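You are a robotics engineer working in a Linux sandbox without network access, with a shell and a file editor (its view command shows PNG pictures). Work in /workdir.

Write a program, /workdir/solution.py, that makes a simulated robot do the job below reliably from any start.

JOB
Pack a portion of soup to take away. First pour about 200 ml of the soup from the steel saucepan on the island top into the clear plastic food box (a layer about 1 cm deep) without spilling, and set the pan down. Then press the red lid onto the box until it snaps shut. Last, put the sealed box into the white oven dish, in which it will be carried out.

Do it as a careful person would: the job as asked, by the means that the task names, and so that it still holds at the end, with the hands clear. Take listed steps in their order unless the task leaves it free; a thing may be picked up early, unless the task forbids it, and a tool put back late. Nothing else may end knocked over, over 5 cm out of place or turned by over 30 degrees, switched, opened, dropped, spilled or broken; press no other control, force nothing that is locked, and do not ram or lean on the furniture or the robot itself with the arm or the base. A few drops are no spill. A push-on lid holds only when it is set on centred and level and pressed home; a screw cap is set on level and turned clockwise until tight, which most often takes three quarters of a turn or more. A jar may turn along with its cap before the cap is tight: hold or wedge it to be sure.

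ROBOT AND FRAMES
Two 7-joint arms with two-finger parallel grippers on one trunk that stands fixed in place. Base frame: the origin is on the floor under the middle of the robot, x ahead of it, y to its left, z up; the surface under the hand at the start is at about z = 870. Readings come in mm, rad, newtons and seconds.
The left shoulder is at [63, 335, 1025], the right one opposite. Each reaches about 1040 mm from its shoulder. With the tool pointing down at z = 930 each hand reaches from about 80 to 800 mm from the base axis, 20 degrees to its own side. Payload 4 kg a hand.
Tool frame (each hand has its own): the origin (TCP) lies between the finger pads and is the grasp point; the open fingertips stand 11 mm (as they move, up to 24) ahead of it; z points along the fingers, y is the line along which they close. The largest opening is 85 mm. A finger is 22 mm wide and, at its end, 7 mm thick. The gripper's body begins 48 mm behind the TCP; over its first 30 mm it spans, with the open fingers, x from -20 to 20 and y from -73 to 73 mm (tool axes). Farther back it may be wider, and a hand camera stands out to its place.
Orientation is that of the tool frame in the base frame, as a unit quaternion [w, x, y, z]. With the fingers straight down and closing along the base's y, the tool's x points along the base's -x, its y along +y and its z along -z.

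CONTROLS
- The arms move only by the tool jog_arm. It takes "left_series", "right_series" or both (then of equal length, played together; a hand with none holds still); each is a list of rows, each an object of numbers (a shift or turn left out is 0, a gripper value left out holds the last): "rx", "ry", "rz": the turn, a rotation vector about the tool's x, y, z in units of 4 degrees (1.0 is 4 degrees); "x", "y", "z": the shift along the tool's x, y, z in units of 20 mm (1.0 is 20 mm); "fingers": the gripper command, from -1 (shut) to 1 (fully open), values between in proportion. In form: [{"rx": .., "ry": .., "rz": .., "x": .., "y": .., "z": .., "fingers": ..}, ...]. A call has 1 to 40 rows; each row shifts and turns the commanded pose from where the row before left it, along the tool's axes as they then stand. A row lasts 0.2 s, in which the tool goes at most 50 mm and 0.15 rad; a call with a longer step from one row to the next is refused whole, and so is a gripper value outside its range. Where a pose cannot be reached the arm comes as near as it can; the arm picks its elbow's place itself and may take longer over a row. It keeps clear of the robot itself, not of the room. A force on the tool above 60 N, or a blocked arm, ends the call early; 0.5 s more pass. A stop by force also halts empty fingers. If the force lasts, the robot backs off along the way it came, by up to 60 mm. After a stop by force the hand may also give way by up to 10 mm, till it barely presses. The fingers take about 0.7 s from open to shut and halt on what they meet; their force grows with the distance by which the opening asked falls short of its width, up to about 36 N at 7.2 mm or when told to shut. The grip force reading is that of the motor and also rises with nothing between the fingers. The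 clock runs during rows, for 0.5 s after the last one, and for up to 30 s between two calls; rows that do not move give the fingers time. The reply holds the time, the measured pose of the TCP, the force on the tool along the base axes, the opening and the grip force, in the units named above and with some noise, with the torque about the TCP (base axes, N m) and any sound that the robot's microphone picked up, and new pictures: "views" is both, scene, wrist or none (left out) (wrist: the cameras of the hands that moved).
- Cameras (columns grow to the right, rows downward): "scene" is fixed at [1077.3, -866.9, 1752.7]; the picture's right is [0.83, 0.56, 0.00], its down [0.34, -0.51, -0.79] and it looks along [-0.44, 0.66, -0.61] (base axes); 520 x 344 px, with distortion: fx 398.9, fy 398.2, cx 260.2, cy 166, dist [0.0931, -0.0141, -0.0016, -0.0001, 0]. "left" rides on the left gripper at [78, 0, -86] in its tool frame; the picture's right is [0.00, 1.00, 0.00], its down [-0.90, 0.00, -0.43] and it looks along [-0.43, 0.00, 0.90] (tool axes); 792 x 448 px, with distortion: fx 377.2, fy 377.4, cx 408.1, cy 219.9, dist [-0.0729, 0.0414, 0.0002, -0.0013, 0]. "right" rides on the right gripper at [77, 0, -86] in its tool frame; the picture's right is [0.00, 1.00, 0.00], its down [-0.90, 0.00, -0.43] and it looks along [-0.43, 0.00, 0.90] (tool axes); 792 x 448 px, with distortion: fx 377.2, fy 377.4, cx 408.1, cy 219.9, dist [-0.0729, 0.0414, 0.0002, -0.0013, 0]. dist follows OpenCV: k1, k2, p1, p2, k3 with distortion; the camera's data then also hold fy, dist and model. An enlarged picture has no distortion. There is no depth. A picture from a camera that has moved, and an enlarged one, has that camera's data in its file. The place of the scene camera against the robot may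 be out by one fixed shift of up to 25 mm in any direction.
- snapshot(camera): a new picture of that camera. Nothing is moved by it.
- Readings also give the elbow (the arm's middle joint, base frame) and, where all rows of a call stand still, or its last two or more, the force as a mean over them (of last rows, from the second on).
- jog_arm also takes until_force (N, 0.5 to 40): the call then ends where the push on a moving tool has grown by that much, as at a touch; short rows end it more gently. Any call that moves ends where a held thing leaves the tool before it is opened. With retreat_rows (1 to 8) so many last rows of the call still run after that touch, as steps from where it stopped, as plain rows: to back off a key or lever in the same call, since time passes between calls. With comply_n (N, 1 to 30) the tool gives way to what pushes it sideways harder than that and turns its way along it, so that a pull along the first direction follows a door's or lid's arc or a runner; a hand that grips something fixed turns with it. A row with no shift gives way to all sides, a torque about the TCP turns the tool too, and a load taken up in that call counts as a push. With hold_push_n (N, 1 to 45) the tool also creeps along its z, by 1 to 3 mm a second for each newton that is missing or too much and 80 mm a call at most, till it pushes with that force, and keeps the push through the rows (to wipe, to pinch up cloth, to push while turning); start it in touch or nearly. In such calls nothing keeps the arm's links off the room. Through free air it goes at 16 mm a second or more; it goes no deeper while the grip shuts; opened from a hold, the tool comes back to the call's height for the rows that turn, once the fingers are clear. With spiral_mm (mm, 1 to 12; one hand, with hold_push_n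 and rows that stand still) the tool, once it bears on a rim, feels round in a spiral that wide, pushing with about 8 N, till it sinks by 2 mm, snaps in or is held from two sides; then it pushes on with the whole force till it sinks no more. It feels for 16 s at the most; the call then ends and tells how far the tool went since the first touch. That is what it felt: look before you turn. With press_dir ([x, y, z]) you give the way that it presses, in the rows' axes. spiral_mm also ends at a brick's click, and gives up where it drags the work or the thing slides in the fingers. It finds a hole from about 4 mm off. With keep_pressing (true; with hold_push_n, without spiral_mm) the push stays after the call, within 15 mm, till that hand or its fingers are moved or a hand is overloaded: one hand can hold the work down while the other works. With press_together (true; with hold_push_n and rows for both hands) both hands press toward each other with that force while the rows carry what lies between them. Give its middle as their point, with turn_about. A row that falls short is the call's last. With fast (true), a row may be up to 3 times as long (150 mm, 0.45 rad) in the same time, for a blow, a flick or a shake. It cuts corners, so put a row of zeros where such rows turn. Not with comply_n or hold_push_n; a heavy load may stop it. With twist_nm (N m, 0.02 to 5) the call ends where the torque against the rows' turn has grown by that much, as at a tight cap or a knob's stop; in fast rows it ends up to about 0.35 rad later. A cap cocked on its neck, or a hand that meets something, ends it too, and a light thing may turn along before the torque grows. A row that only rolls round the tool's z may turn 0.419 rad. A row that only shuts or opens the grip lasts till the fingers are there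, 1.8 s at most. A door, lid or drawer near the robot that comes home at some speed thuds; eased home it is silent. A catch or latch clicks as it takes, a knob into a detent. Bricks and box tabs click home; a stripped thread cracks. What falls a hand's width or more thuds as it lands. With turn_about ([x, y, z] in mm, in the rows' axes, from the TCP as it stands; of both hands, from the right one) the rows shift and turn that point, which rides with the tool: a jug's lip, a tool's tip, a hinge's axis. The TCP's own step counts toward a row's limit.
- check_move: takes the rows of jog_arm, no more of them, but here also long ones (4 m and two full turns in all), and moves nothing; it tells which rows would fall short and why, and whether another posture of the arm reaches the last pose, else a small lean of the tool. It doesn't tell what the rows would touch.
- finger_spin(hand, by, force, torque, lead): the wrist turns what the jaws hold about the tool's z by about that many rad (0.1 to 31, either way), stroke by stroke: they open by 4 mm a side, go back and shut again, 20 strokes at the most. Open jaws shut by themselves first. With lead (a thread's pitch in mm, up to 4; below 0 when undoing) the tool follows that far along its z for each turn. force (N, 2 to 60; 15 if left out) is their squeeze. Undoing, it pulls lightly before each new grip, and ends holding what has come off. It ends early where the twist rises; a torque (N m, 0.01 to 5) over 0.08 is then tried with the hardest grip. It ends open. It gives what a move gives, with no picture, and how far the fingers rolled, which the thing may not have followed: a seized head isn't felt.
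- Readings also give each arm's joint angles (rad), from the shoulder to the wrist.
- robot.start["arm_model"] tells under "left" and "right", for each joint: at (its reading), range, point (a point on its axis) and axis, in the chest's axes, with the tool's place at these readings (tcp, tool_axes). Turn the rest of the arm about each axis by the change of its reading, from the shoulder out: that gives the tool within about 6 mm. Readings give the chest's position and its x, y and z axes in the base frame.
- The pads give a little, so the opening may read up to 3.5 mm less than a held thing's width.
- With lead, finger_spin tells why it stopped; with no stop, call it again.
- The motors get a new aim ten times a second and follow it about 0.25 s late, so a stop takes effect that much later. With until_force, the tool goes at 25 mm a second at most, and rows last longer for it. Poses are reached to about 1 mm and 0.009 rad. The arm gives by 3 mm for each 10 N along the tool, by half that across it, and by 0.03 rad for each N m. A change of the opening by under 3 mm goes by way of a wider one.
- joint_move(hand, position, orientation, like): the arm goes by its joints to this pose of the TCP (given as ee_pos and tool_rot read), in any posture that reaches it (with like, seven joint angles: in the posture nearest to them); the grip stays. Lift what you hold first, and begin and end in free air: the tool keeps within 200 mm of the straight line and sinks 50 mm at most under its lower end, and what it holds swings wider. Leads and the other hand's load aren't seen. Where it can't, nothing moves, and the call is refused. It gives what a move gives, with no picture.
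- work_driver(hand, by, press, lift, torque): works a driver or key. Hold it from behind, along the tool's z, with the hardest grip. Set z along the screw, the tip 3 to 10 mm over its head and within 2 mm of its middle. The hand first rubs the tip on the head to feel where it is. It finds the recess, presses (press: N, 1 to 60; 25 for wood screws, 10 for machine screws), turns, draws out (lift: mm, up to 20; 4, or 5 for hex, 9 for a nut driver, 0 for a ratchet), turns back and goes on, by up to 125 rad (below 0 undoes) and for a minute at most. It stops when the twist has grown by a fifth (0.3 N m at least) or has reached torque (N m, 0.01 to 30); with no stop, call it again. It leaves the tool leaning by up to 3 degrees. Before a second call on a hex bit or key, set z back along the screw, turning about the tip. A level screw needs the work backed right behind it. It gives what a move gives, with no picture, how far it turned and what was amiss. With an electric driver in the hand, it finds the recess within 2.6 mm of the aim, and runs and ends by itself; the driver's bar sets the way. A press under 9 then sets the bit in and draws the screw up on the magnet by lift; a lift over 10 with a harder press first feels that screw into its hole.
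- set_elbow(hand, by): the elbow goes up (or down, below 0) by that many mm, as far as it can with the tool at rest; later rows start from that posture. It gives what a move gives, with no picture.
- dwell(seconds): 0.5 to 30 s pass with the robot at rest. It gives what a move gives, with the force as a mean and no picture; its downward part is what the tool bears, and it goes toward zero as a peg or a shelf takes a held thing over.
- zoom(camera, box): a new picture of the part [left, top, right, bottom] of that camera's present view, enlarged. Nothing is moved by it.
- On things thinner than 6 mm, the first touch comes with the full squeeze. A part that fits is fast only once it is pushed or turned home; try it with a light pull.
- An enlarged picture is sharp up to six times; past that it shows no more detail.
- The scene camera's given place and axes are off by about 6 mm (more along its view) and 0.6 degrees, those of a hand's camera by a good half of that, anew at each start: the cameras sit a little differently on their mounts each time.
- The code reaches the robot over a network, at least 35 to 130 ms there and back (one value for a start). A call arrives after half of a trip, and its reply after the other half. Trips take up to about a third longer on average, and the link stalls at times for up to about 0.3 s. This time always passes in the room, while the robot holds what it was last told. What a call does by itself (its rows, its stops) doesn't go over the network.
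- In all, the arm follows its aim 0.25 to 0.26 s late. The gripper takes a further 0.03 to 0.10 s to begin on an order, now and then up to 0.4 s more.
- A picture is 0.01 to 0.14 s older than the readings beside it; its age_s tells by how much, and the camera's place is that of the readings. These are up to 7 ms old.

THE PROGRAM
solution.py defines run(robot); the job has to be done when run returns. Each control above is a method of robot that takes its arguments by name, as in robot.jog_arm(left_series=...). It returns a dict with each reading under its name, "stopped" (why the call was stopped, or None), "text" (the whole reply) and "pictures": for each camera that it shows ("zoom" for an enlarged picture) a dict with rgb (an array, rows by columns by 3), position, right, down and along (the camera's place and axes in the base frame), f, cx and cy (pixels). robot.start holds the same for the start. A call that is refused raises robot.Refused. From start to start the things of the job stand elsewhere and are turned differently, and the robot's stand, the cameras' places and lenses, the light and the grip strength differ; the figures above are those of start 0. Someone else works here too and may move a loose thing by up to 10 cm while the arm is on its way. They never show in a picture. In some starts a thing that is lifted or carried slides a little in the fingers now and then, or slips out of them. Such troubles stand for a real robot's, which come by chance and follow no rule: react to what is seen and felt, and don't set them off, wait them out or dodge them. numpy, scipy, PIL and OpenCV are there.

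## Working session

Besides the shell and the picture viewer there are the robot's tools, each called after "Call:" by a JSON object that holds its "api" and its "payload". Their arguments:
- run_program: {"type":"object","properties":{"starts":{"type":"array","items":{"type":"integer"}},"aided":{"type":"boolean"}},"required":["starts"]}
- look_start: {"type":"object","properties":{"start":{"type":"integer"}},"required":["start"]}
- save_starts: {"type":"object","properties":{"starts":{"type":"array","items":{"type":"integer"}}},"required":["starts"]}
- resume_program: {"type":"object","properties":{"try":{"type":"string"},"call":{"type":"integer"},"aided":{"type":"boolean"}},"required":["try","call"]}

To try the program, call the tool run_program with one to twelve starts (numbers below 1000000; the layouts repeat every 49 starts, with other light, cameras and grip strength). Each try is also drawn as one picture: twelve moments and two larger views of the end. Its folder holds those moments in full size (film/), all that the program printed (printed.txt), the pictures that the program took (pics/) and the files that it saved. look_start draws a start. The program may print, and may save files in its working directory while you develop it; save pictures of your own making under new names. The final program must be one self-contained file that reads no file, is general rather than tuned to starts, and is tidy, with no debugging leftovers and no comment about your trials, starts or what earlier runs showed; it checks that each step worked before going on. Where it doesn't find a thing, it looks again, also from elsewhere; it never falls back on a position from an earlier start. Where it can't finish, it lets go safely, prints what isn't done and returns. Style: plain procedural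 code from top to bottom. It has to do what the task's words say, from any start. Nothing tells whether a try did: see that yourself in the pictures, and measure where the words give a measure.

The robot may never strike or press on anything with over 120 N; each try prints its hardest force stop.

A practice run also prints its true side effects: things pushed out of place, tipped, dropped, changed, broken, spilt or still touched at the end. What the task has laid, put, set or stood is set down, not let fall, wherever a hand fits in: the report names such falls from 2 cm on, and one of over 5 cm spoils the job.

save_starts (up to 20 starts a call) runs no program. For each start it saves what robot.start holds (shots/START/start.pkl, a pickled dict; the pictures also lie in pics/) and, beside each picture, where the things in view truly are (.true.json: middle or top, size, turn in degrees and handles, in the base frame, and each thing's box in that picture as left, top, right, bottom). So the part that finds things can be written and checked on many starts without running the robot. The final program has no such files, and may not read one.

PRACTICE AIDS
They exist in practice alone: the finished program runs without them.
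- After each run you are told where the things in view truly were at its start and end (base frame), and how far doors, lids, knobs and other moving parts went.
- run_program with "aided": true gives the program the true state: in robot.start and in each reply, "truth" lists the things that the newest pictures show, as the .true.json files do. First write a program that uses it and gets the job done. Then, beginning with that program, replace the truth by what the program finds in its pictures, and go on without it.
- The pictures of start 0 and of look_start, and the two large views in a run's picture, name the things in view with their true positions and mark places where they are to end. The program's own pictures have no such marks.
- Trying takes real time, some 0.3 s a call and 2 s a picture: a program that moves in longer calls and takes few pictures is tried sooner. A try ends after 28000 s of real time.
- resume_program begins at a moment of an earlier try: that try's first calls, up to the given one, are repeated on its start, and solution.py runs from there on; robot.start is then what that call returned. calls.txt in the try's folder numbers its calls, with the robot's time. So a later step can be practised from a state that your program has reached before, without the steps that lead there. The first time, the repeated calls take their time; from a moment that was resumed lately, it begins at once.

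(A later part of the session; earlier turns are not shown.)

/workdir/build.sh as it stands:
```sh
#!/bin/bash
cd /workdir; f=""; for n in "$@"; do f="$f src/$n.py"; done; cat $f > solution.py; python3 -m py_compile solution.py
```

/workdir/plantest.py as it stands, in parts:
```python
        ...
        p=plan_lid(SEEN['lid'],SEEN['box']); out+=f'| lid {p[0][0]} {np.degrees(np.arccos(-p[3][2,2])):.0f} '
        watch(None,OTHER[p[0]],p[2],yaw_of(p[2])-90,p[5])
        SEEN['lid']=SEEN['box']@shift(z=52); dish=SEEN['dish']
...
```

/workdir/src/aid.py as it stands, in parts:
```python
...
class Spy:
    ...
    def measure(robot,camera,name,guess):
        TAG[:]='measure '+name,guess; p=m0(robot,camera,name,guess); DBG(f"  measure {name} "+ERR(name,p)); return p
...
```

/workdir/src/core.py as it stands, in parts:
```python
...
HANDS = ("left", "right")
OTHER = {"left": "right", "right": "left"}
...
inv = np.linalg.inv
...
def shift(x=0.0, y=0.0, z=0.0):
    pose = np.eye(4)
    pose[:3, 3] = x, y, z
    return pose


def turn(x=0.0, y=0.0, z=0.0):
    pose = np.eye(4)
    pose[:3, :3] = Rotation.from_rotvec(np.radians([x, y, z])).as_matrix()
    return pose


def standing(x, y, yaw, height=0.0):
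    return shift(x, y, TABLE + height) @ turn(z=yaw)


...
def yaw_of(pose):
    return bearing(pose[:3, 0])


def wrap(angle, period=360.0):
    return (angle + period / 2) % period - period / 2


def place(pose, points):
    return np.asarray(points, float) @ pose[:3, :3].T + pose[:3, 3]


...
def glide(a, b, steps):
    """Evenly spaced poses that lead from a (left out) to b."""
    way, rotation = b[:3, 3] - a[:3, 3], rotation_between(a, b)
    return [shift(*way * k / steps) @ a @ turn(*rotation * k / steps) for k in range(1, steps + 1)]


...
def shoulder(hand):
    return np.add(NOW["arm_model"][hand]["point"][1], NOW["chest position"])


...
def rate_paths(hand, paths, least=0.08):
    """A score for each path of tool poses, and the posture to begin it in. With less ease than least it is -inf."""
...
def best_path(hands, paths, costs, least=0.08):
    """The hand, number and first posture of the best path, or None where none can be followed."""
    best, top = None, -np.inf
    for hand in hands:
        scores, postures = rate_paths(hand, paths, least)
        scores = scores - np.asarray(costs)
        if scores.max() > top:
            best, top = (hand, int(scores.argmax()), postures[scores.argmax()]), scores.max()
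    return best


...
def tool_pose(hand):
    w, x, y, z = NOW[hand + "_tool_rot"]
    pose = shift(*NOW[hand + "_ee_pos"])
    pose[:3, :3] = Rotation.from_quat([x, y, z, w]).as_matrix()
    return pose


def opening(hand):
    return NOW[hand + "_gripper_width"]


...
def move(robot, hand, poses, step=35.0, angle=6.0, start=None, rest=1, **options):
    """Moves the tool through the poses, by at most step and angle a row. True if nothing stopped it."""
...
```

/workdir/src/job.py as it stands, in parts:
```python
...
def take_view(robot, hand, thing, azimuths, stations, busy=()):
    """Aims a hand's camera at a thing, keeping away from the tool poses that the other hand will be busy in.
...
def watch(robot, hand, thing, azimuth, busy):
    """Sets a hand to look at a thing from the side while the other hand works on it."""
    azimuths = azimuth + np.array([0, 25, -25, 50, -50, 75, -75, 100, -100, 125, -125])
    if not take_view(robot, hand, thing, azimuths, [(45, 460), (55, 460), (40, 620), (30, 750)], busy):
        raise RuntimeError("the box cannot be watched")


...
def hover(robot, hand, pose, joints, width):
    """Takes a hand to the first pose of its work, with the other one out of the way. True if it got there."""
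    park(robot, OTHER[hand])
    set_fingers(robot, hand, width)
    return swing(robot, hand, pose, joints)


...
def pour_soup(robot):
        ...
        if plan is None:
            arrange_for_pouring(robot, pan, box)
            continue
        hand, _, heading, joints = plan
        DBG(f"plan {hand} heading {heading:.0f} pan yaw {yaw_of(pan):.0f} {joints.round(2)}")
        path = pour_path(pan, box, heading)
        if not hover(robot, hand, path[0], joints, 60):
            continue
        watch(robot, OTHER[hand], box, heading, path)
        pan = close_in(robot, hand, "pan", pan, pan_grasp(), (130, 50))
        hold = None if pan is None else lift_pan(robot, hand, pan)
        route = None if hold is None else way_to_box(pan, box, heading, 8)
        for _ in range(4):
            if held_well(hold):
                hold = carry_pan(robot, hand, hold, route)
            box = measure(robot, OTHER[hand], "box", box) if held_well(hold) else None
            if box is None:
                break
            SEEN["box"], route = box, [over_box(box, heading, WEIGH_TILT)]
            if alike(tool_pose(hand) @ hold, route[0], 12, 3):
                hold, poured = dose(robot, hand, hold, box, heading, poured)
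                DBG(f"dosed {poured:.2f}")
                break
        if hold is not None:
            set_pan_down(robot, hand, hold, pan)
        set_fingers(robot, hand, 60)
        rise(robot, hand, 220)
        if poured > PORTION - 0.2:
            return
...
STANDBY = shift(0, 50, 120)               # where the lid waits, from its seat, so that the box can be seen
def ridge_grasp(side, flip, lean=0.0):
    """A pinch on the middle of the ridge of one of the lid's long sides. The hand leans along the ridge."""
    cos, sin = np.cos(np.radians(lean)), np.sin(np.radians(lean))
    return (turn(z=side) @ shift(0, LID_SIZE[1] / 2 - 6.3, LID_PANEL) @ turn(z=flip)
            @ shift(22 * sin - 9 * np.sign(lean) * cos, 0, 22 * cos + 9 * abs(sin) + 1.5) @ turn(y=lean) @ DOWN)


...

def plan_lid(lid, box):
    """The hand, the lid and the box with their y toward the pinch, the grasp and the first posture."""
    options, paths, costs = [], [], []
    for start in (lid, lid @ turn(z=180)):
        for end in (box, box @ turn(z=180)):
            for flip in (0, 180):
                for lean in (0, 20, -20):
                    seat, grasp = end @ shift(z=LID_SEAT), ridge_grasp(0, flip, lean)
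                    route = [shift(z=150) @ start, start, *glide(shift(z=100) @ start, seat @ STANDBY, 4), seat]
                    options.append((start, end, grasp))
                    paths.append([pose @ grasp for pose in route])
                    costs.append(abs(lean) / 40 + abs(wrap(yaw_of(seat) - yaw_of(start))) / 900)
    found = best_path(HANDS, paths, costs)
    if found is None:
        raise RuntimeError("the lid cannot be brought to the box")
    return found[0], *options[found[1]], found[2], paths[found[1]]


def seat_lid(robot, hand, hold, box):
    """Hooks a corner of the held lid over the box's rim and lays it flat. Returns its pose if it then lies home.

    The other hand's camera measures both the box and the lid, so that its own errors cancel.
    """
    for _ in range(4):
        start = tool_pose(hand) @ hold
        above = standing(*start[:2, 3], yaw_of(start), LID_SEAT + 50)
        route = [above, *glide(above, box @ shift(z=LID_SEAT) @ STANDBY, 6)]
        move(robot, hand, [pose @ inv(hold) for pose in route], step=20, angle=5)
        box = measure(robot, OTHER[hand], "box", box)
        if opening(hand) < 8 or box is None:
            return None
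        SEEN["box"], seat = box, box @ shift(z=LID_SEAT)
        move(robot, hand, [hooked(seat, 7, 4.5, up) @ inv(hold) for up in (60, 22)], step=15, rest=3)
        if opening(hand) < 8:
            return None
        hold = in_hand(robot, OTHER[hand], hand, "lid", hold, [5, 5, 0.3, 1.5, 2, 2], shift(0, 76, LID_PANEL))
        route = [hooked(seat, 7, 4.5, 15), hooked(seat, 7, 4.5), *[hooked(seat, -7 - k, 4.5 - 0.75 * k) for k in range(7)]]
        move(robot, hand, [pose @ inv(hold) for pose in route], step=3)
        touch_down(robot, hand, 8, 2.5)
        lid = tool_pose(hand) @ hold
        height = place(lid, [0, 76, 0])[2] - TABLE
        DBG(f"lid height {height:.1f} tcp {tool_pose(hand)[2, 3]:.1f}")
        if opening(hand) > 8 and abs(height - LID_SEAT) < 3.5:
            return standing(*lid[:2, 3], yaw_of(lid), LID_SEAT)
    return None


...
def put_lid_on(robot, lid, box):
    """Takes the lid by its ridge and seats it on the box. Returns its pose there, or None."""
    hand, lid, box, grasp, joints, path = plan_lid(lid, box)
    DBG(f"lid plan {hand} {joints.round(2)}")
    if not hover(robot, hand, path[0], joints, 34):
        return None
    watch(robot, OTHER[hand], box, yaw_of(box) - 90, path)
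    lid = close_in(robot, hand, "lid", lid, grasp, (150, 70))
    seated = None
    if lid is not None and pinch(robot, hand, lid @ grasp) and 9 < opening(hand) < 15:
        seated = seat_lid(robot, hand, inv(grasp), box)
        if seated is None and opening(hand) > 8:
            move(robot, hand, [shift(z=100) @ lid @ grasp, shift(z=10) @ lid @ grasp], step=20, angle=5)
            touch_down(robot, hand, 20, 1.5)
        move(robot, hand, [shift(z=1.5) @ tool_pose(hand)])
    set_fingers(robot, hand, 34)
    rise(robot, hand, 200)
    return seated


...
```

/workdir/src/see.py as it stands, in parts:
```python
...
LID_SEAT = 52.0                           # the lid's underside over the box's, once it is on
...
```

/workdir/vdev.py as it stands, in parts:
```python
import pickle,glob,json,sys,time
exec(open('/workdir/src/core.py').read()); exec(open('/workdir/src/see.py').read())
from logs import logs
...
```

```bash
cd /workdir && python3 - <<'EOF'
s=open('/workdir/src/job.py').read()
def rep(a,b,n=1):
    global s
    assert s.count(a)>=1,a
    s=s.replace(a,b)
def between(a,b,new):
    global s
    i=s.index(a); j=s.index(b,i); s=s[:i]+new+s[j:]
rep('''    if not take_view(robot, hand, thing, azimuths, [(45, 460), (55, 460), (40, 620), (30, 750)], busy):
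        raise RuntimeError("the box cannot be watched")
''','''    return take_view(robot, hand, thing, azimuths, [(45, 460), (55, 460), (40, 620), (30, 750)], busy)
''')
rep('while the other hand works on it."""','while the other hand works on it. True if it got there."""')
rep('''        watch(robot, OTHER[hand], box, heading, path)
''','''        if not watch(robot, OTHER[hand], box, heading, path):
            raise RuntimeError("the box cannot be watched while pouring")
''')
rep('''    watch(robot, OTHER[hand], box, yaw_of(box) - 90, path)
''','')
between('def plan_lid(','def seat_lid(','''def plan_lid(lid, box):
    """The hand, the lid and the box with their y toward the pinch, the grasp and the first posture."""
    options, paths, costs = [], [], []
    for start in (lid, lid @ turn(z=180)):
        for end in (box, box @ turn(z=180)):
            for flip in (0, 180):
                for lean in (0, 20, -20):
                    seat, grasp = end @ shift(z=LID_SEAT), ridge_grasp(0, flip, lean)
                    route = [shift(z=150) @ start, start, *glide(shift(z=100) @ start, seat @ STANDBY, 4), seat]
                    options.append((start, end, grasp))
                    paths.append([pose @ grasp for pose in route])
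                    costs.append(abs(lean) / 40 + abs(wrap(yaw_of(seat) - yaw_of(start))) / 900)
    in_the_way = [[max(0, place(inv(end), shoulder(OTHER[hand]))[1]) / 1000 for _, end, _ in options] for hand in HANDS]
    found = best_path(HANDS, paths, np.add(costs, in_the_way))
    if found is None:
        raise RuntimeError("the lid cannot be brought to the box")
    return found[0], *options[found[1]], found[2]


''')
rep('''    hand, lid, box, grasp, joints, path = plan_lid(lid, box)''','''    hand, lid, box, grasp, joints = plan_lid(lid, box)''')
rep('''hover(robot, hand, path[0], joints, 34)''','''hover(robot, hand, shift(z=150) @ lid @ grasp, joints, 34)''')
rep('''    for _ in range(4):
        start = tool_pose(hand) @ hold
        above = standing(*start[:2, 3], yaw_of(start), LID_SEAT + 50)
        route = [above, *glide(above, box @ shift(z=LID_SEAT) @ STANDBY, 6)]
        move(robot, hand, [pose @ inv(hold) for pose in route], step=20, angle=5)
        box = measure(robot, OTHER[hand], "box", box)
        if opening(hand) < 8 or box is None:
            return None
''','''    for attempt in range(4):
        start, seat = tool_pose(hand) @ hold, box @ shift(z=LID_SEAT)
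        above = standing(*start[:2, 3], yaw_of(start), LID_SEAT + 50)
        move(robot, hand, [pose @ inv(hold) for pose in [above, *glide(above, seat @ STANDBY, 6)]], step=20, angle=5)
        busy = [tool_pose(hand), seat @ inv(hold)]
        if opening(hand) < 8 or not (attempt or watch(robot, OTHER[hand], box, yaw_of(box) - 90, busy)):
            return None
        box = measure(robot, OTHER[hand], "box", box)
        if box is None:
            return None
''')
open('/workdir/src/job.py','w').write(s)
s=open('/workdir/src/core.py').read()
rep('''    """The hand, number and first posture of the best path, or None where none can be followed."""
    best, top = None, -np.inf
    for hand in hands:
        scores, postures = rate_paths(hand, paths, least)
        scores = scores - np.asarray(costs)
''','''    """The hand, number and first posture of the best path, or None where none can be followed.

    costs holds a number for each path, or for each hand and path.
    """
    best, top = None, -np.inf
    for hand, cost in zip(hands, np.broadcast_to(costs, (len(hands), len(paths)))):
        scores, postures = rate_paths(hand, paths, least)
        scores = scores - cost
''')
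open('/workdir/src/core.py','w').write(s)
s=open('/workdir/plantest.py').read()
rep("watch(None,OTHER[p[0]],p[2],yaw_of(p[2])-90,p[5])","watch(None,OTHER[p[0]],p[2],yaw_of(p[2])-90,[p[2]@shift(z=52)@STANDBY@p[3],p[2]@shift(z=52)@p[3]])")
open('/workdir/plantest.py','w').write(s)
EOF
./build.sh core see job aid; export MALLOC_TRIM_THRESHOLD_=1000000000 MALLOC_MMAP_THRESHOLD_=1000000000 OMP_NUM_THREADS=1 OPENBLAS_NUM_THREADS=1; timeout 560 python3 plantest.py a $(seq 0 24) > /tmp/a.txt 2>&1 & timeout 560 python3 plantest.py a $(seq 25 48) > /tmp/b.txt 2>&1; wait; cat /tmp/a.txt /tmp/b.txt | sed 's/^\([0-9]*\) [^|]*|\([^;]*\);.*/\1\2/' | paste - -
```

```text
0 lid l 0 right az -100 (45, 460) cost 0.32	1 lid r 0 left az -75 (45, 460) cost 0.24
2 lid r 0 left az 0 (45, 460) cost 0.00	3 lid l 0 right az -100 (45, 460) cost 0.32
4 lid r 0 left az -75 (45, 460) cost 0.24	5 lid l 0 right az -100 (45, 460) cost 0.32
6 lid l 0 right az 25 (45, 460) cost 0.04	7 lid l 0 right az 100 (45, 460) cost 0.28
8 lid r 0 left az 25 (45, 460) cost 0.04	9 lid r 0 left az 50 (45, 460) cost 0.12
10 lid l 0 right az -75 (45, 460) cost 0.24	11 lid r 0 left az -75 (45, 460) cost 0.24
12 lid l 0 right az 50 (45, 460) cost 0.12	13 lid l 0 right az 100 (45, 460) cost 0.28
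14 lid l 0 right az -75 (45, 460) cost 0.24	15 lid r 0 left az 50 (45, 460) cost 0.12
16 lid l 0 right az 50 (45, 460) cost 0.12	17 lid r 0 left az 0 (45, 460) cost 0.00
18 lid l 0 right az 100 (45, 460) cost 0.28	19 lid l 0 right az 0 (45, 460) cost 0.00
20 lid l 0 right az -50 (45, 460) cost 0.16	21 lid r 0 left az 0 (45, 460) cost 0.00
22 lid r 0 left az 75 (45, 460) cost 0.20	23 lid r 0 left az -25 (45, 460) cost 0.08
24 lid r 0 left az -75 (45, 460) cost 0.24	25 lid r 0 left az 75 (45, 460) cost 0.20
26 lid l 0 right az 0 (45, 460) cost 0.00	27 lid l 0 right az 50 (45, 460) cost 0.12
28 lid r 0 left az 75 (45, 460) cost 0.20	29 lid l 0 right az -25 (45, 460) cost 0.08
30 lid l 0 right az 0 (45, 460) cost 0.00	31 lid l 0 right az 0 (45, 460) cost 0.00
32 lid l 0 right az -125 (40, 620) cost 0.70	33 lid l 0 right az -25 (45, 460) cost 0.08
34 lid l 0 right az 50 (45, 460) cost 0.12	35 lid l 0 right az -100 (45, 460) cost 0.32
36 lid r 0 left az 0 (45, 460) cost 0.00	37 lid l 0 right az 0 (45, 460) cost 0.00
38 lid l 0 right az 25 (45, 460) cost 0.04	39 lid l 0 right az 0 (45, 460) cost 0.00
40 lid l 0 right az -25 (45, 460) cost 0.08	41 lid l 0 right az 0 (45, 460) cost 0.00
42 lid l 0 right az 100 (45, 460) cost 0.28	43 lid l 0 right az 0 (45, 460) cost 0.00
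44 lid l 0 right az 25 (45, 460) cost 0.04	45 lid r 0 left az 50 (45, 460) cost 0.12
46 lid r 0 left az 0 (45, 460) cost 0.00	47 lid r 0 left az 25 (45, 460) cost 0.04
48 lid r 0 left az -75 (45, 460) cost 0.24	
```

Call:
{"api": "run_program", "payload": {"starts": [0,2], "aided": true}}

```text
start 0: the program ran to its end; ended at 416 s after 189 calls; force stops 0; side effects: none; picture: runs/039_start0/film.png
truly, at the start (base frame, mm): saucepan middle [480.0, -446.0, 919.0], turned -134.0 degrees; food box middle [522.0, -12.0, 900.0], turned -88.0 degrees; oven dish middle [909.0, 31.0, 900.0], turned -129.0 degrees; lid middle [390.0, 270.0, 883.0], turned 180.0 degrees
truly, at the end (base frame, mm): saucepan middle [477.0, -440.0, 919.0], turned -131.0 degrees; food box middle [914.0, 17.0, 906.0], turned 50.0 degrees; oven dish middle [909.0, 31.0, 900.0], turned -129.0 degrees
 ]
298s found dish [915.   27.8 870. ] 51 #49 err [ 1.3 -6.7  0. ] rot [ 0.   0.  -0.1]
298s arrange box [0. 0.] twist 60
298s slide lid left grasp 0
308s     measured lid q 0.81
308s   measure lid #50 err [-2.5  0.9 -2.3] rot [-0.8  1.6 -0.7]
315s pinch at 1.6
322s slid w 12.0 F [-1.2, 1.6, -1.6] None
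335s   view right az 0 station (80, 400) cost 0.00
335s     cand lid s 0.63 q 0.58 [493.  -14.6 877.5]
335s     cand lid s 0.63 q 0.58 [530.3 -35.  875.6]
335s     cand lid s 0.51 q 0.43 [511.2 -34.6 897.9]
335s     cand lid s 0.90 q 0.84 [504.6 -29.7 922.5]
335s found lid [504.6 -29.7 922.5] 151 #51 err [ 4.2 -2.6 -0. ] rot [0.  0.1 0.2]
347s   view left az 0 station (65, 400) cost 0.15
347s     cand dish s 0.85 q 0.35 [912.6  25.3 870. ]
347s     cand dish s 0.68 q 0.06 [900.3  41.1 870. ]
347s     cand dish s 0.60 q 0.25 [930.2  47.1 870. ]
347s found dish [912.6  25.3 870. ] 51 #52 err [-2.2 -6.4  0. ] rot [0. 0. 0.]
347s pack plan left goal [ 0. -2.] 0 [-0.2  1.  -0.8  0.9 -0.4  1.7  0.2]
355s     measured lid q 0.82
355s   measure lid #53 err [ 2.1 -6.5 -2. ] rot [-1.2 -0.1  0.6]
358s     measured lid q 0.73
358s   measure lid #54 err [ 2.7 -4.5  0.1] rot [-0.2 -0.6  1.8]
366s clamped 20.3
371s     held lid q 0.73
371s    hold lid change [ 4.8 -2.   2.1] [-1.  -0.3  0.8] #55 err [5.8 0.9 1.5] rot [-0.8 -0.2  0.8]
371s box weight 3.70 w 20.3 [0.28, -0.16, -0.02] sag [-1.  -0.3  0.8]
379s     held lid q 0.72
379s    hold lid change [-0.5 -0.8  0.1] [0.1 0.2 0.1] #56 err [ 5.6 -0.5  1.2] rot [0.2 0.4 1. ]
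379s carried True None w 20.3
390s box touched at 1.9 stopped in row 40 (left hand): the force on the tool changed by as much as was asked; the commanded pose now lies on the row's line, as far along as the tool got
394s hand on rim
399s released F [2.5, -2.9, 1.7] None
405s   view left az 0 station (65, 400) cost 0.15
405s     cand lid s 0.61 q 0.56 [958.7  21.  879.5]
405s     cand lid s 0.60 q 0.56 [926.8 -13.5 884.5]
405s     cand lid s 0.57 q 0.42 [926.8  -3.1 871.4]
405s     cand lid s 0.90 q 0.86 [919.8  12.1 929.2]
405s found lid [919.8  12.1 929.2] 50 #57 err [-0.6 -6.8  0.7] rot [-0.3  0.2 -0.1]
410s   view left az 0 station (65, 400) cost 0.15
410s     cand dish s 0.88 q 0.32 [915.1  28.3 870. ]
410s     cand dish s 0.71 q 0.22 [897.5   6.4 870. ]
410s     cand dish s 0.71 q 0.22 [927.2  43.  870. ]
410s found dish [915.1  28.3 870. ] 51 #58 err [ 1.7 -6.5  0. ] rot [0. 0. 0.]
410s in dish [ -9.6 -13.8  59.2] [-0.3  0.2 -1.2]
cpu 65.096109704

start 2: the program ran to its end; ended at 354 s after 162 calls; force stops 0; side effects: none; picture: runs/039_start2/film.png
truly, at the start (base frame, mm): saucepan middle [397.0, -564.0, 919.0], turned 178.0 degrees; food box middle [353.0, -113.0, 900.0], turned -174.0 degrees; oven dish middle [750.0, 97.0, 900.0], turned -11.0 degrees; lid middle [340.0, 270.0, 883.0], turned 180.0 degrees
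truly, at the end (base frame, mm): saucepan middle [398.0, -565.0, 919.0], turned 178.0 degrees; food box middle [748.0, 105.0, 906.0], turned 170.0 degrees; oven dish middle [750.0, 97.0, 900.0], turned -11.0 degrees
measured box q 0.34
228s   measure box #40 err [-0.2 -7.4  0. ] rot [ 0.  0. -0.]
232s     held lid q 0.85
232s    hold lid change [ 0.7 -3.3  1.3] [-1.2  0.8 -0.1] #41 err [-0.4 -2.4  1.6] rot [3.1 5.2 0. ]
240s lid height 52.6 tcp 959.7
256s HEARD snap
256s press from 959.0
258s pressed to 958.8 F [-3.2, -1.4, 12.8]
265s   view right az 0 station (80, 400) cost 0.00
265s     cand lid s 0.63 q 0.59 [ 400.2 -114.3  873.5]
265s     cand lid s 0.63 q 0.58 [ 357.1 -118.6  872.2]
265s     cand lid s 0.90 q 0.84 [ 370.7 -120.9  920.7]
265s found lid [ 370.7 -120.9  920.7] 6 #42 err [ 3.6 -1.2 -1.8] rot [-0.2 -0.5 -0.4]
279s   view left az 0 station (80, 400) cost 0.00
279s     cand dish s 0.78 q 0.46 [746.3  97.8 870. ]
279s     cand dish s 0.66 q 0.27 [721.5 102.8 870. ]
279s     cand dish s 0.39 q 0.14 [720.6  63.8 870. ]
279s found dish [746.3  97.8 870. ] 169 #44 err [ 3.7 -0.1  0. ] rot [ 0.   0.  -0.1]
279s pack plan right goal [ 0. -2.] -0 [-0.6  0.4 -0.1  1.9 -0.8  1.6  0.8]
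291s     measured lid q 0.76
291s   measure lid #45 err [ 0.2 -2.4 -3.8] rot [ 0.3 -0.6 -0.3]
293s     measured lid q 0.69
293s   measure lid #46 err [ 1.8 -3.8 -5.1] rot [ 0.2  0.3 -1.4]
302s clamped 19.9
306s     held lid q 0.65
306s    hold lid change [-3.3 -2.2 -1.9] [ 0.2  0.2 -0.8] #47 err [ 0.1 -0.4 -2.5] rot [ 0.4  0.5 -1. ]
306s box weight 3.70 w 19.9 [-0.32, -0.02, -0.02] sag [ 0.2  0.2 -0.8]
315s     held lid q 0.73
315s    hold lid change [ 0.3 -1.3 -0.8] [-0.3  0.1 -0.1] #48 err [ 0.4 -1.8 -3. ] rot [-0.4  0.3 -1.4]
315s carried True None w 20.3
327s box touched at -3.6 stopped in row 4 (right hand): the force on the tool changed by as much as was asked; the commanded pose now lies on the row's line, as far along as the tool got
330s hand on rim
334s released F [0.5, 2.9, 3.6] None
344s   view left az 0 station (80, 400) cost 0.00
344s     cand lid s 0.63 q 0.60 [775.9  99.5 884.2]
344s     cand lid s 0.61 q 0.58 [733.3 106.9 886. ]
344s     cand lid s 0.55 q 0.47 [743.1 100.4 907.9]
344s     cand lid s 0.89 q 0.85 [745.6 105.7 929.6]
344s found lid [745.6 105.7 929.6] 170 #49 err [ 2.5 -0.2  1.1] rot [-0.1 -0.4  0. ]
348s   view left az 0 station (80, 400) cost 0.00
348s     cand dish s 0.85 q 0.53 [746.7  98.  870. ]
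348s     cand dish s 0.75 q 0.35 [721.8 102.9 870. ]
348s     cand dish s 0.52 q 0.39 [793.1  88.8 870. ]
348s found dish [746.7  98.  870. ] 169 #50 err [ 3.5 -0.4  0. ] rot [ 0.   0.  -0.1]
348s in dish [ 2.5 -7.3 59.6] [-0.1 -0.4  1.2]
cpu 49.34920953
```

```bash
cd /workdir; ls; ls runs | tail -20; cat build.sh
```

```text
__pycache__
build.sh
build0.sh
e1.py
e10.py
e11.py
e12.py
e13.py
e14.py
e2.py
e3.py
e4.py
e5.py
e6.py
e7.py
e8.py
e9.py
kin0.py
last.sh
lib0.py
logs.py
mont.py
pics
plantest.py
pourlog.py
runs
shots
solution.py
src
start0
tab.py
v1.py
v2.py
v3.py
v4.py
v4s.py
v5.py
v6.py
v7.py
v8.py
vdev.py
view
vt.py
029_start2
030_start2
031_start2
032_start2
033_start2
034_start2
035_start2
036_start2
036_start21
036_start25
036_start7
037_start2
038_start0
038_start16
038_start21
038_start25
038_start38
038_start8
039_start0
039_start2
#!/bin/bash
cd /workdir; f=""; for n in "$@"; do f="$f src/$n.py"; done; cat $f > solution.py; python3 -m py_compile solution.py
```

```bash
cd /workdir; cat src/core.py
```

```text
"""Pours a portion of soup into the food box, snaps the lid on and puts the box into the oven dish.

Lengths are in mm, forces in N and turns in degrees, but joint angles in rad. A pose is a 4x4
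matrix. The pose of a thing lies in the middle of its underside, with x along its long side;
the pan's x points from the handle to the lip.
"""
import re

import cv2
import numpy as np
from scipy.optimize import differential_evolution
from scipy.spatial.distance import cdist
from scipy.spatial.transform import Rotation

TABLE = 870.0
HANDS = ("left", "right")
OTHER = {"left": "right", "right": "left"}
UP = np.array([0.0, 0.0, 1.0])
DOWN = np.diag([-1.0, 1.0, -1.0, 1.0])    # fingers straight down, closing along y
NOW = {"sealed": False}                   # the latest readings, and what the lid's sounds have told
MOUNTS = {}                               # where each hand's camera sits on its tool
SEEN = {}                                 # where each thing was last seen
FOOTING = []                              # all the spots where things have stood
inv = np.linalg.inv
norm = np.linalg.norm


# ---------------------------------------------------------------- poses

def shift(x=0.0, y=0.0, z=0.0):
    pose = np.eye(4)
    pose[:3, 3] = x, y, z
    return pose


def turn(x=0.0, y=0.0, z=0.0):
    pose = np.eye(4)
    pose[:3, :3] = Rotation.from_rotvec(np.radians([x, y, z])).as_matrix()
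    return pose


def standing(x, y, yaw, height=0.0):
    return shift(x, y, TABLE + height) @ turn(z=yaw)


def bearing(vector):
    return np.degrees(np.arctan2(vector[1], vector[0]))


def yaw_of(pose):
    return bearing(pose[:3, 0])


def wrap(angle, period=360.0):
    return (angle + period / 2) % period - period / 2


def place(pose, points):
    return np.asarray(points, float) @ pose[:3, :3].T + pose[:3, 3]


def rotation_between(a, b):
    return Rotation.from_matrix(a[:3, :3].T @ b[:3, :3]).as_rotvec(degrees=True)


def distance(a, b):
    return norm(a[:3, 3] - b[:3, 3])


def alike(a, b, length, angle):
    return distance(a, b) < length and norm(rotation_between(a, b)) < angle


def glide(a, b, steps):
    """Evenly spaced poses that lead from a (left out) to b."""
    way, rotation = b[:3, 3] - a[:3, 3], rotation_between(a, b)
    return [shift(*way * k / steps) @ a @ turn(*rotation * k / steps) for k in range(1, steps + 1)]


# ---------------------------------------------------------------- reach

def shoulder(hand):
    return np.add(NOW["arm_model"][hand]["point"][1], NOW["chest position"])


def forward(hand, joints):
    """Tool position and axes, and the joints' points and axes, for rows of joint angles."""
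    model = NOW["arm_model"][hand]
    axes = np.tile(np.eye(3), (len(joints), 1, 1))
    origin = np.tile(NOW["chest position"], (len(joints), 1))
    points, hinges = [], []
    for axis, point, angle in zip(model["axis"], np.array(model["point"]), (joints - model["at"]).T):
        axis = np.array(axis) / norm(axis)
        points.append(axes @ point + origin)
        hinges.append(axes @ axis)
        cross, angle = np.cross(np.eye(3), axis), angle[:, None, None]
        axes = axes @ (np.eye(3) + np.sin(angle) * cross + (1 - np.cos(angle)) * (cross @ cross))
        origin = points[-1] - axes @ point
    return (axes @ model["tcp"] + origin, axes @ np.transpose(model["tool_axes"]),
            np.stack(points, 1), np.stack(hinges, 1))


def inverse(hand, poses, joints, rounds):
    """Joint angles for the poses, and how much ease is left in each posture (below 0: out of reach)."""
    low, high = np.transpose(NOW["arm_model"][hand]["range"])
    for k in range(rounds):
        tool, axes, points, hinges = forward(hand, joints)
        twist = Rotation.from_matrix(poses[:, :3, :3] @ axes.transpose(0, 2, 1)).as_rotvec()
        error = np.hstack([(poses[:, :3, 3] - tool) / 300, twist])[..., None]
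        effect = np.concatenate([np.cross(hinges, tool[:, None] - points) / 300, hinges], 2)
        jacobian = effect.transpose(0, 2, 1)
        margin = np.minimum(joints - low, high - joints)
        relax = 0.15 * np.sign((low + high) / 2 - joints) * np.clip(0.6 - margin, 0, 1) * (k < rounds - 5)
        step = relax + (effect @ np.linalg.solve(jacobian @ effect + 0.002 * np.eye(6),
                                                 error - jacobian @ relax[..., None]))[..., 0]
        joints = np.clip(joints + step / np.maximum(1, 2 * np.abs(step).max(1, keepdims=True)), low, high)
    elbow, wrist = points[:, 3], points[:, 5]
    post = (shoulder("left") + shoulder("right"))[:2] / 2
    room = np.min([elbow[:, 2] - TABLE - 150, wrist[:, 2] - TABLE - 110, norm(elbow[:, :2] - post, axis=1) - 130,
                   norm(wrist[:, :2] - post, axis=1) - 170, norm(tool[:, :2] - post, axis=1) - 190], axis=0)
    ease = np.minimum(margin.min(1), room / 100)
    return joints, np.where(norm(error[..., 0], axis=1) < 0.01, ease, -1.0)


def rate_paths(hand, paths, least=0.08):
    """A score for each path of tool poses, and the posture to begin it in. With less ease than least it is -inf."""
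    paths, present = np.array(paths), np.array(NOW[hand + "_joint angles"])
    seeds = np.array([[0, 0.4, 0, 1.5, roll, bend, spin] for spin in (-2, 0, 2)
                      for roll, bend in ((0, 1.2), (0, -0.8), (1.5, 1.0), (-1.5, 1.0))])
    seeds = np.tile(np.vstack([seeds, present]), (len(paths), 1, 1))
    tool = forward(hand, seeds[0, :1])[0][0]
    wrists = paths[:, :, :3, 3] - 310 * paths[:, :, :3, 2] - shoulder(hand)
    seeds[:, :-1, 0] = np.radians(wrap(bearing(tool - shoulder(hand)) - bearing(wrists[:, 0].T)))[:, None]
    chains, joints = np.repeat(paths, seeds.shape[1], axis=0), seeds.reshape(-1, 7)
    ease = np.repeat((735 - norm(wrists, axis=2).max(1)) / 100, seeds.shape[1])
    for k in range(paths.shape[1]):
        alive = ease > least
        if alive.any():
            joints[alive], left = inverse(hand, chains[alive, k], joints[alive], 12 if k else 30)
            ease[alive] = np.minimum(ease[alive], left)
        if k == 0:
            first = joints.copy()
    score = np.where(ease > least, 1 + 2 * np.minimum(ease, 0.4) - 0.025 * np.abs(first - present).sum(1), -np.inf)
    score, first = score.reshape(len(paths), -1), first.reshape(len(paths), -1, 7)
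    return score.max(1), first[np.arange(len(paths)), score.argmax(1)]


def best_path(hands, paths, costs, least=0.08):
    """The hand, number and first posture of the best path, or None where none can be followed.

    costs holds a number for each path, or for each hand and path.
    """
    best, top = None, -np.inf
    for hand, cost in zip(hands, np.broadcast_to(costs, (len(hands), len(paths)))):
        scores, postures = rate_paths(hand, paths, least)
        scores = scores - cost
        if scores.max() > top:
            best, top = (hand, int(scores.argmax()), postures[scores.argmax()]), scores.max()
    return best


# ---------------------------------------------------------------- motion

def note(reply):
    for hand in HANDS:
        NOW.pop(hand + "_mean force", None)
    NOW.update(reply)
    for sound in re.findall("snap|pop", str(reply.get("heard"))):
        NOW["sealed"] = sound == "snap"
    return reply


def tool_pose(hand):
    w, x, y, z = NOW[hand + "_tool_rot"]
    pose = shift(*NOW[hand + "_ee_pos"])
    pose[:3, :3] = Rotation.from_quat([x, y, z, w]).as_matrix()
    return pose


def opening(hand):
    return NOW[hand + "_gripper_width"]


def rows_along(start, poses, step, angle):
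    rows = []
    for goal in poses:
        steps = int(max(distance(start, goal) / step, norm(rotation_between(start, goal)) / angle)) + 1
        for pose in glide(start, goal, steps):
            values = [*(inv(start) @ pose)[:3, 3] / 20, *rotation_between(start, pose) / 4]
            rows.append(dict(zip(("x", "y", "z", "rx", "ry", "rz"), map(float, values))))
            start = pose
    return rows


def move(robot, hand, poses, step=35.0, angle=6.0, start=None, rest=1, **options):
    """Moves the tool through the poses, by at most step and angle a row. True if nothing stopped it."""
    rows = rows_along(tool_pose(hand) if start is None else start, poses, step, angle) + [{}] * rest
    for first in range(0, len(rows), 40):
        if note(robot.jog_arm(**{hand + "_series": rows[first:first + 40]}, **options))["stopped"]:
            return False
    return True


def rise(robot, hand, height):
    """Takes the tool straight up to that height over the table, if it is lower."""
    pose = tool_pose(hand)
    if pose[2, 3] < TABLE + height - 5:
        move(robot, hand, [shift(z=TABLE + height - pose[2, 3]) @ pose], rest=0)


def touch_down(robot, hand, depth, force):
    """Lowers the tool till the push on it has grown by that force. True if it did."""
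    goal = shift(z=-depth) @ tool_pose(hand)
    return not move(robot, hand, [goal], step=2.0, rest=0, until_force=float(force))


def set_fingers(robot, hand, width):
    note(robot.jog_arm(**{hand + "_series": [{"fingers": width / 42.5 - 1}]}))
    return opening(hand)


def load(robot, hand, seconds):
    """The weight that the hand bears."""
    return -note(robot.dwell(seconds=seconds))[hand + "_mean force"][2]


def swing(robot, hand, pose, joints=None):
    """Takes an empty hand through free air to a pose high over the table. True if it got there."""
    rise(robot, hand, 200)
    if joints is None:
        found = best_path([hand], [[pose]], [0])
        if found is None:
            return False
        joints = found[2]
    x, y, z, w = Rotation.from_matrix(pose[:3, :3]).as_quat().tolist()
    try:
        note(robot.joint_move(hand=hand, position=pose[:3, 3].tolist(), orientation=[w, x, y, z], like=joints.tolist()))
    except robot.Refused as e:
        DBG(f"refused {hand} {str(e)[:150]}")
        return False
    return alike(tool_pose(hand), pose, 15, 5)


def park(robot, hand):
    """Puts a hand aside, where it hides nothing and is out of the other's way."""
    x, y, _ = shoulder(hand)
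    pose = shift(x + 200, y + np.sign(y) * 260, TABLE + 330) @ turn(z=180) @ DOWN
    return alike(tool_pose(hand), pose, 30, 10) or swing(robot, hand, pose)
```

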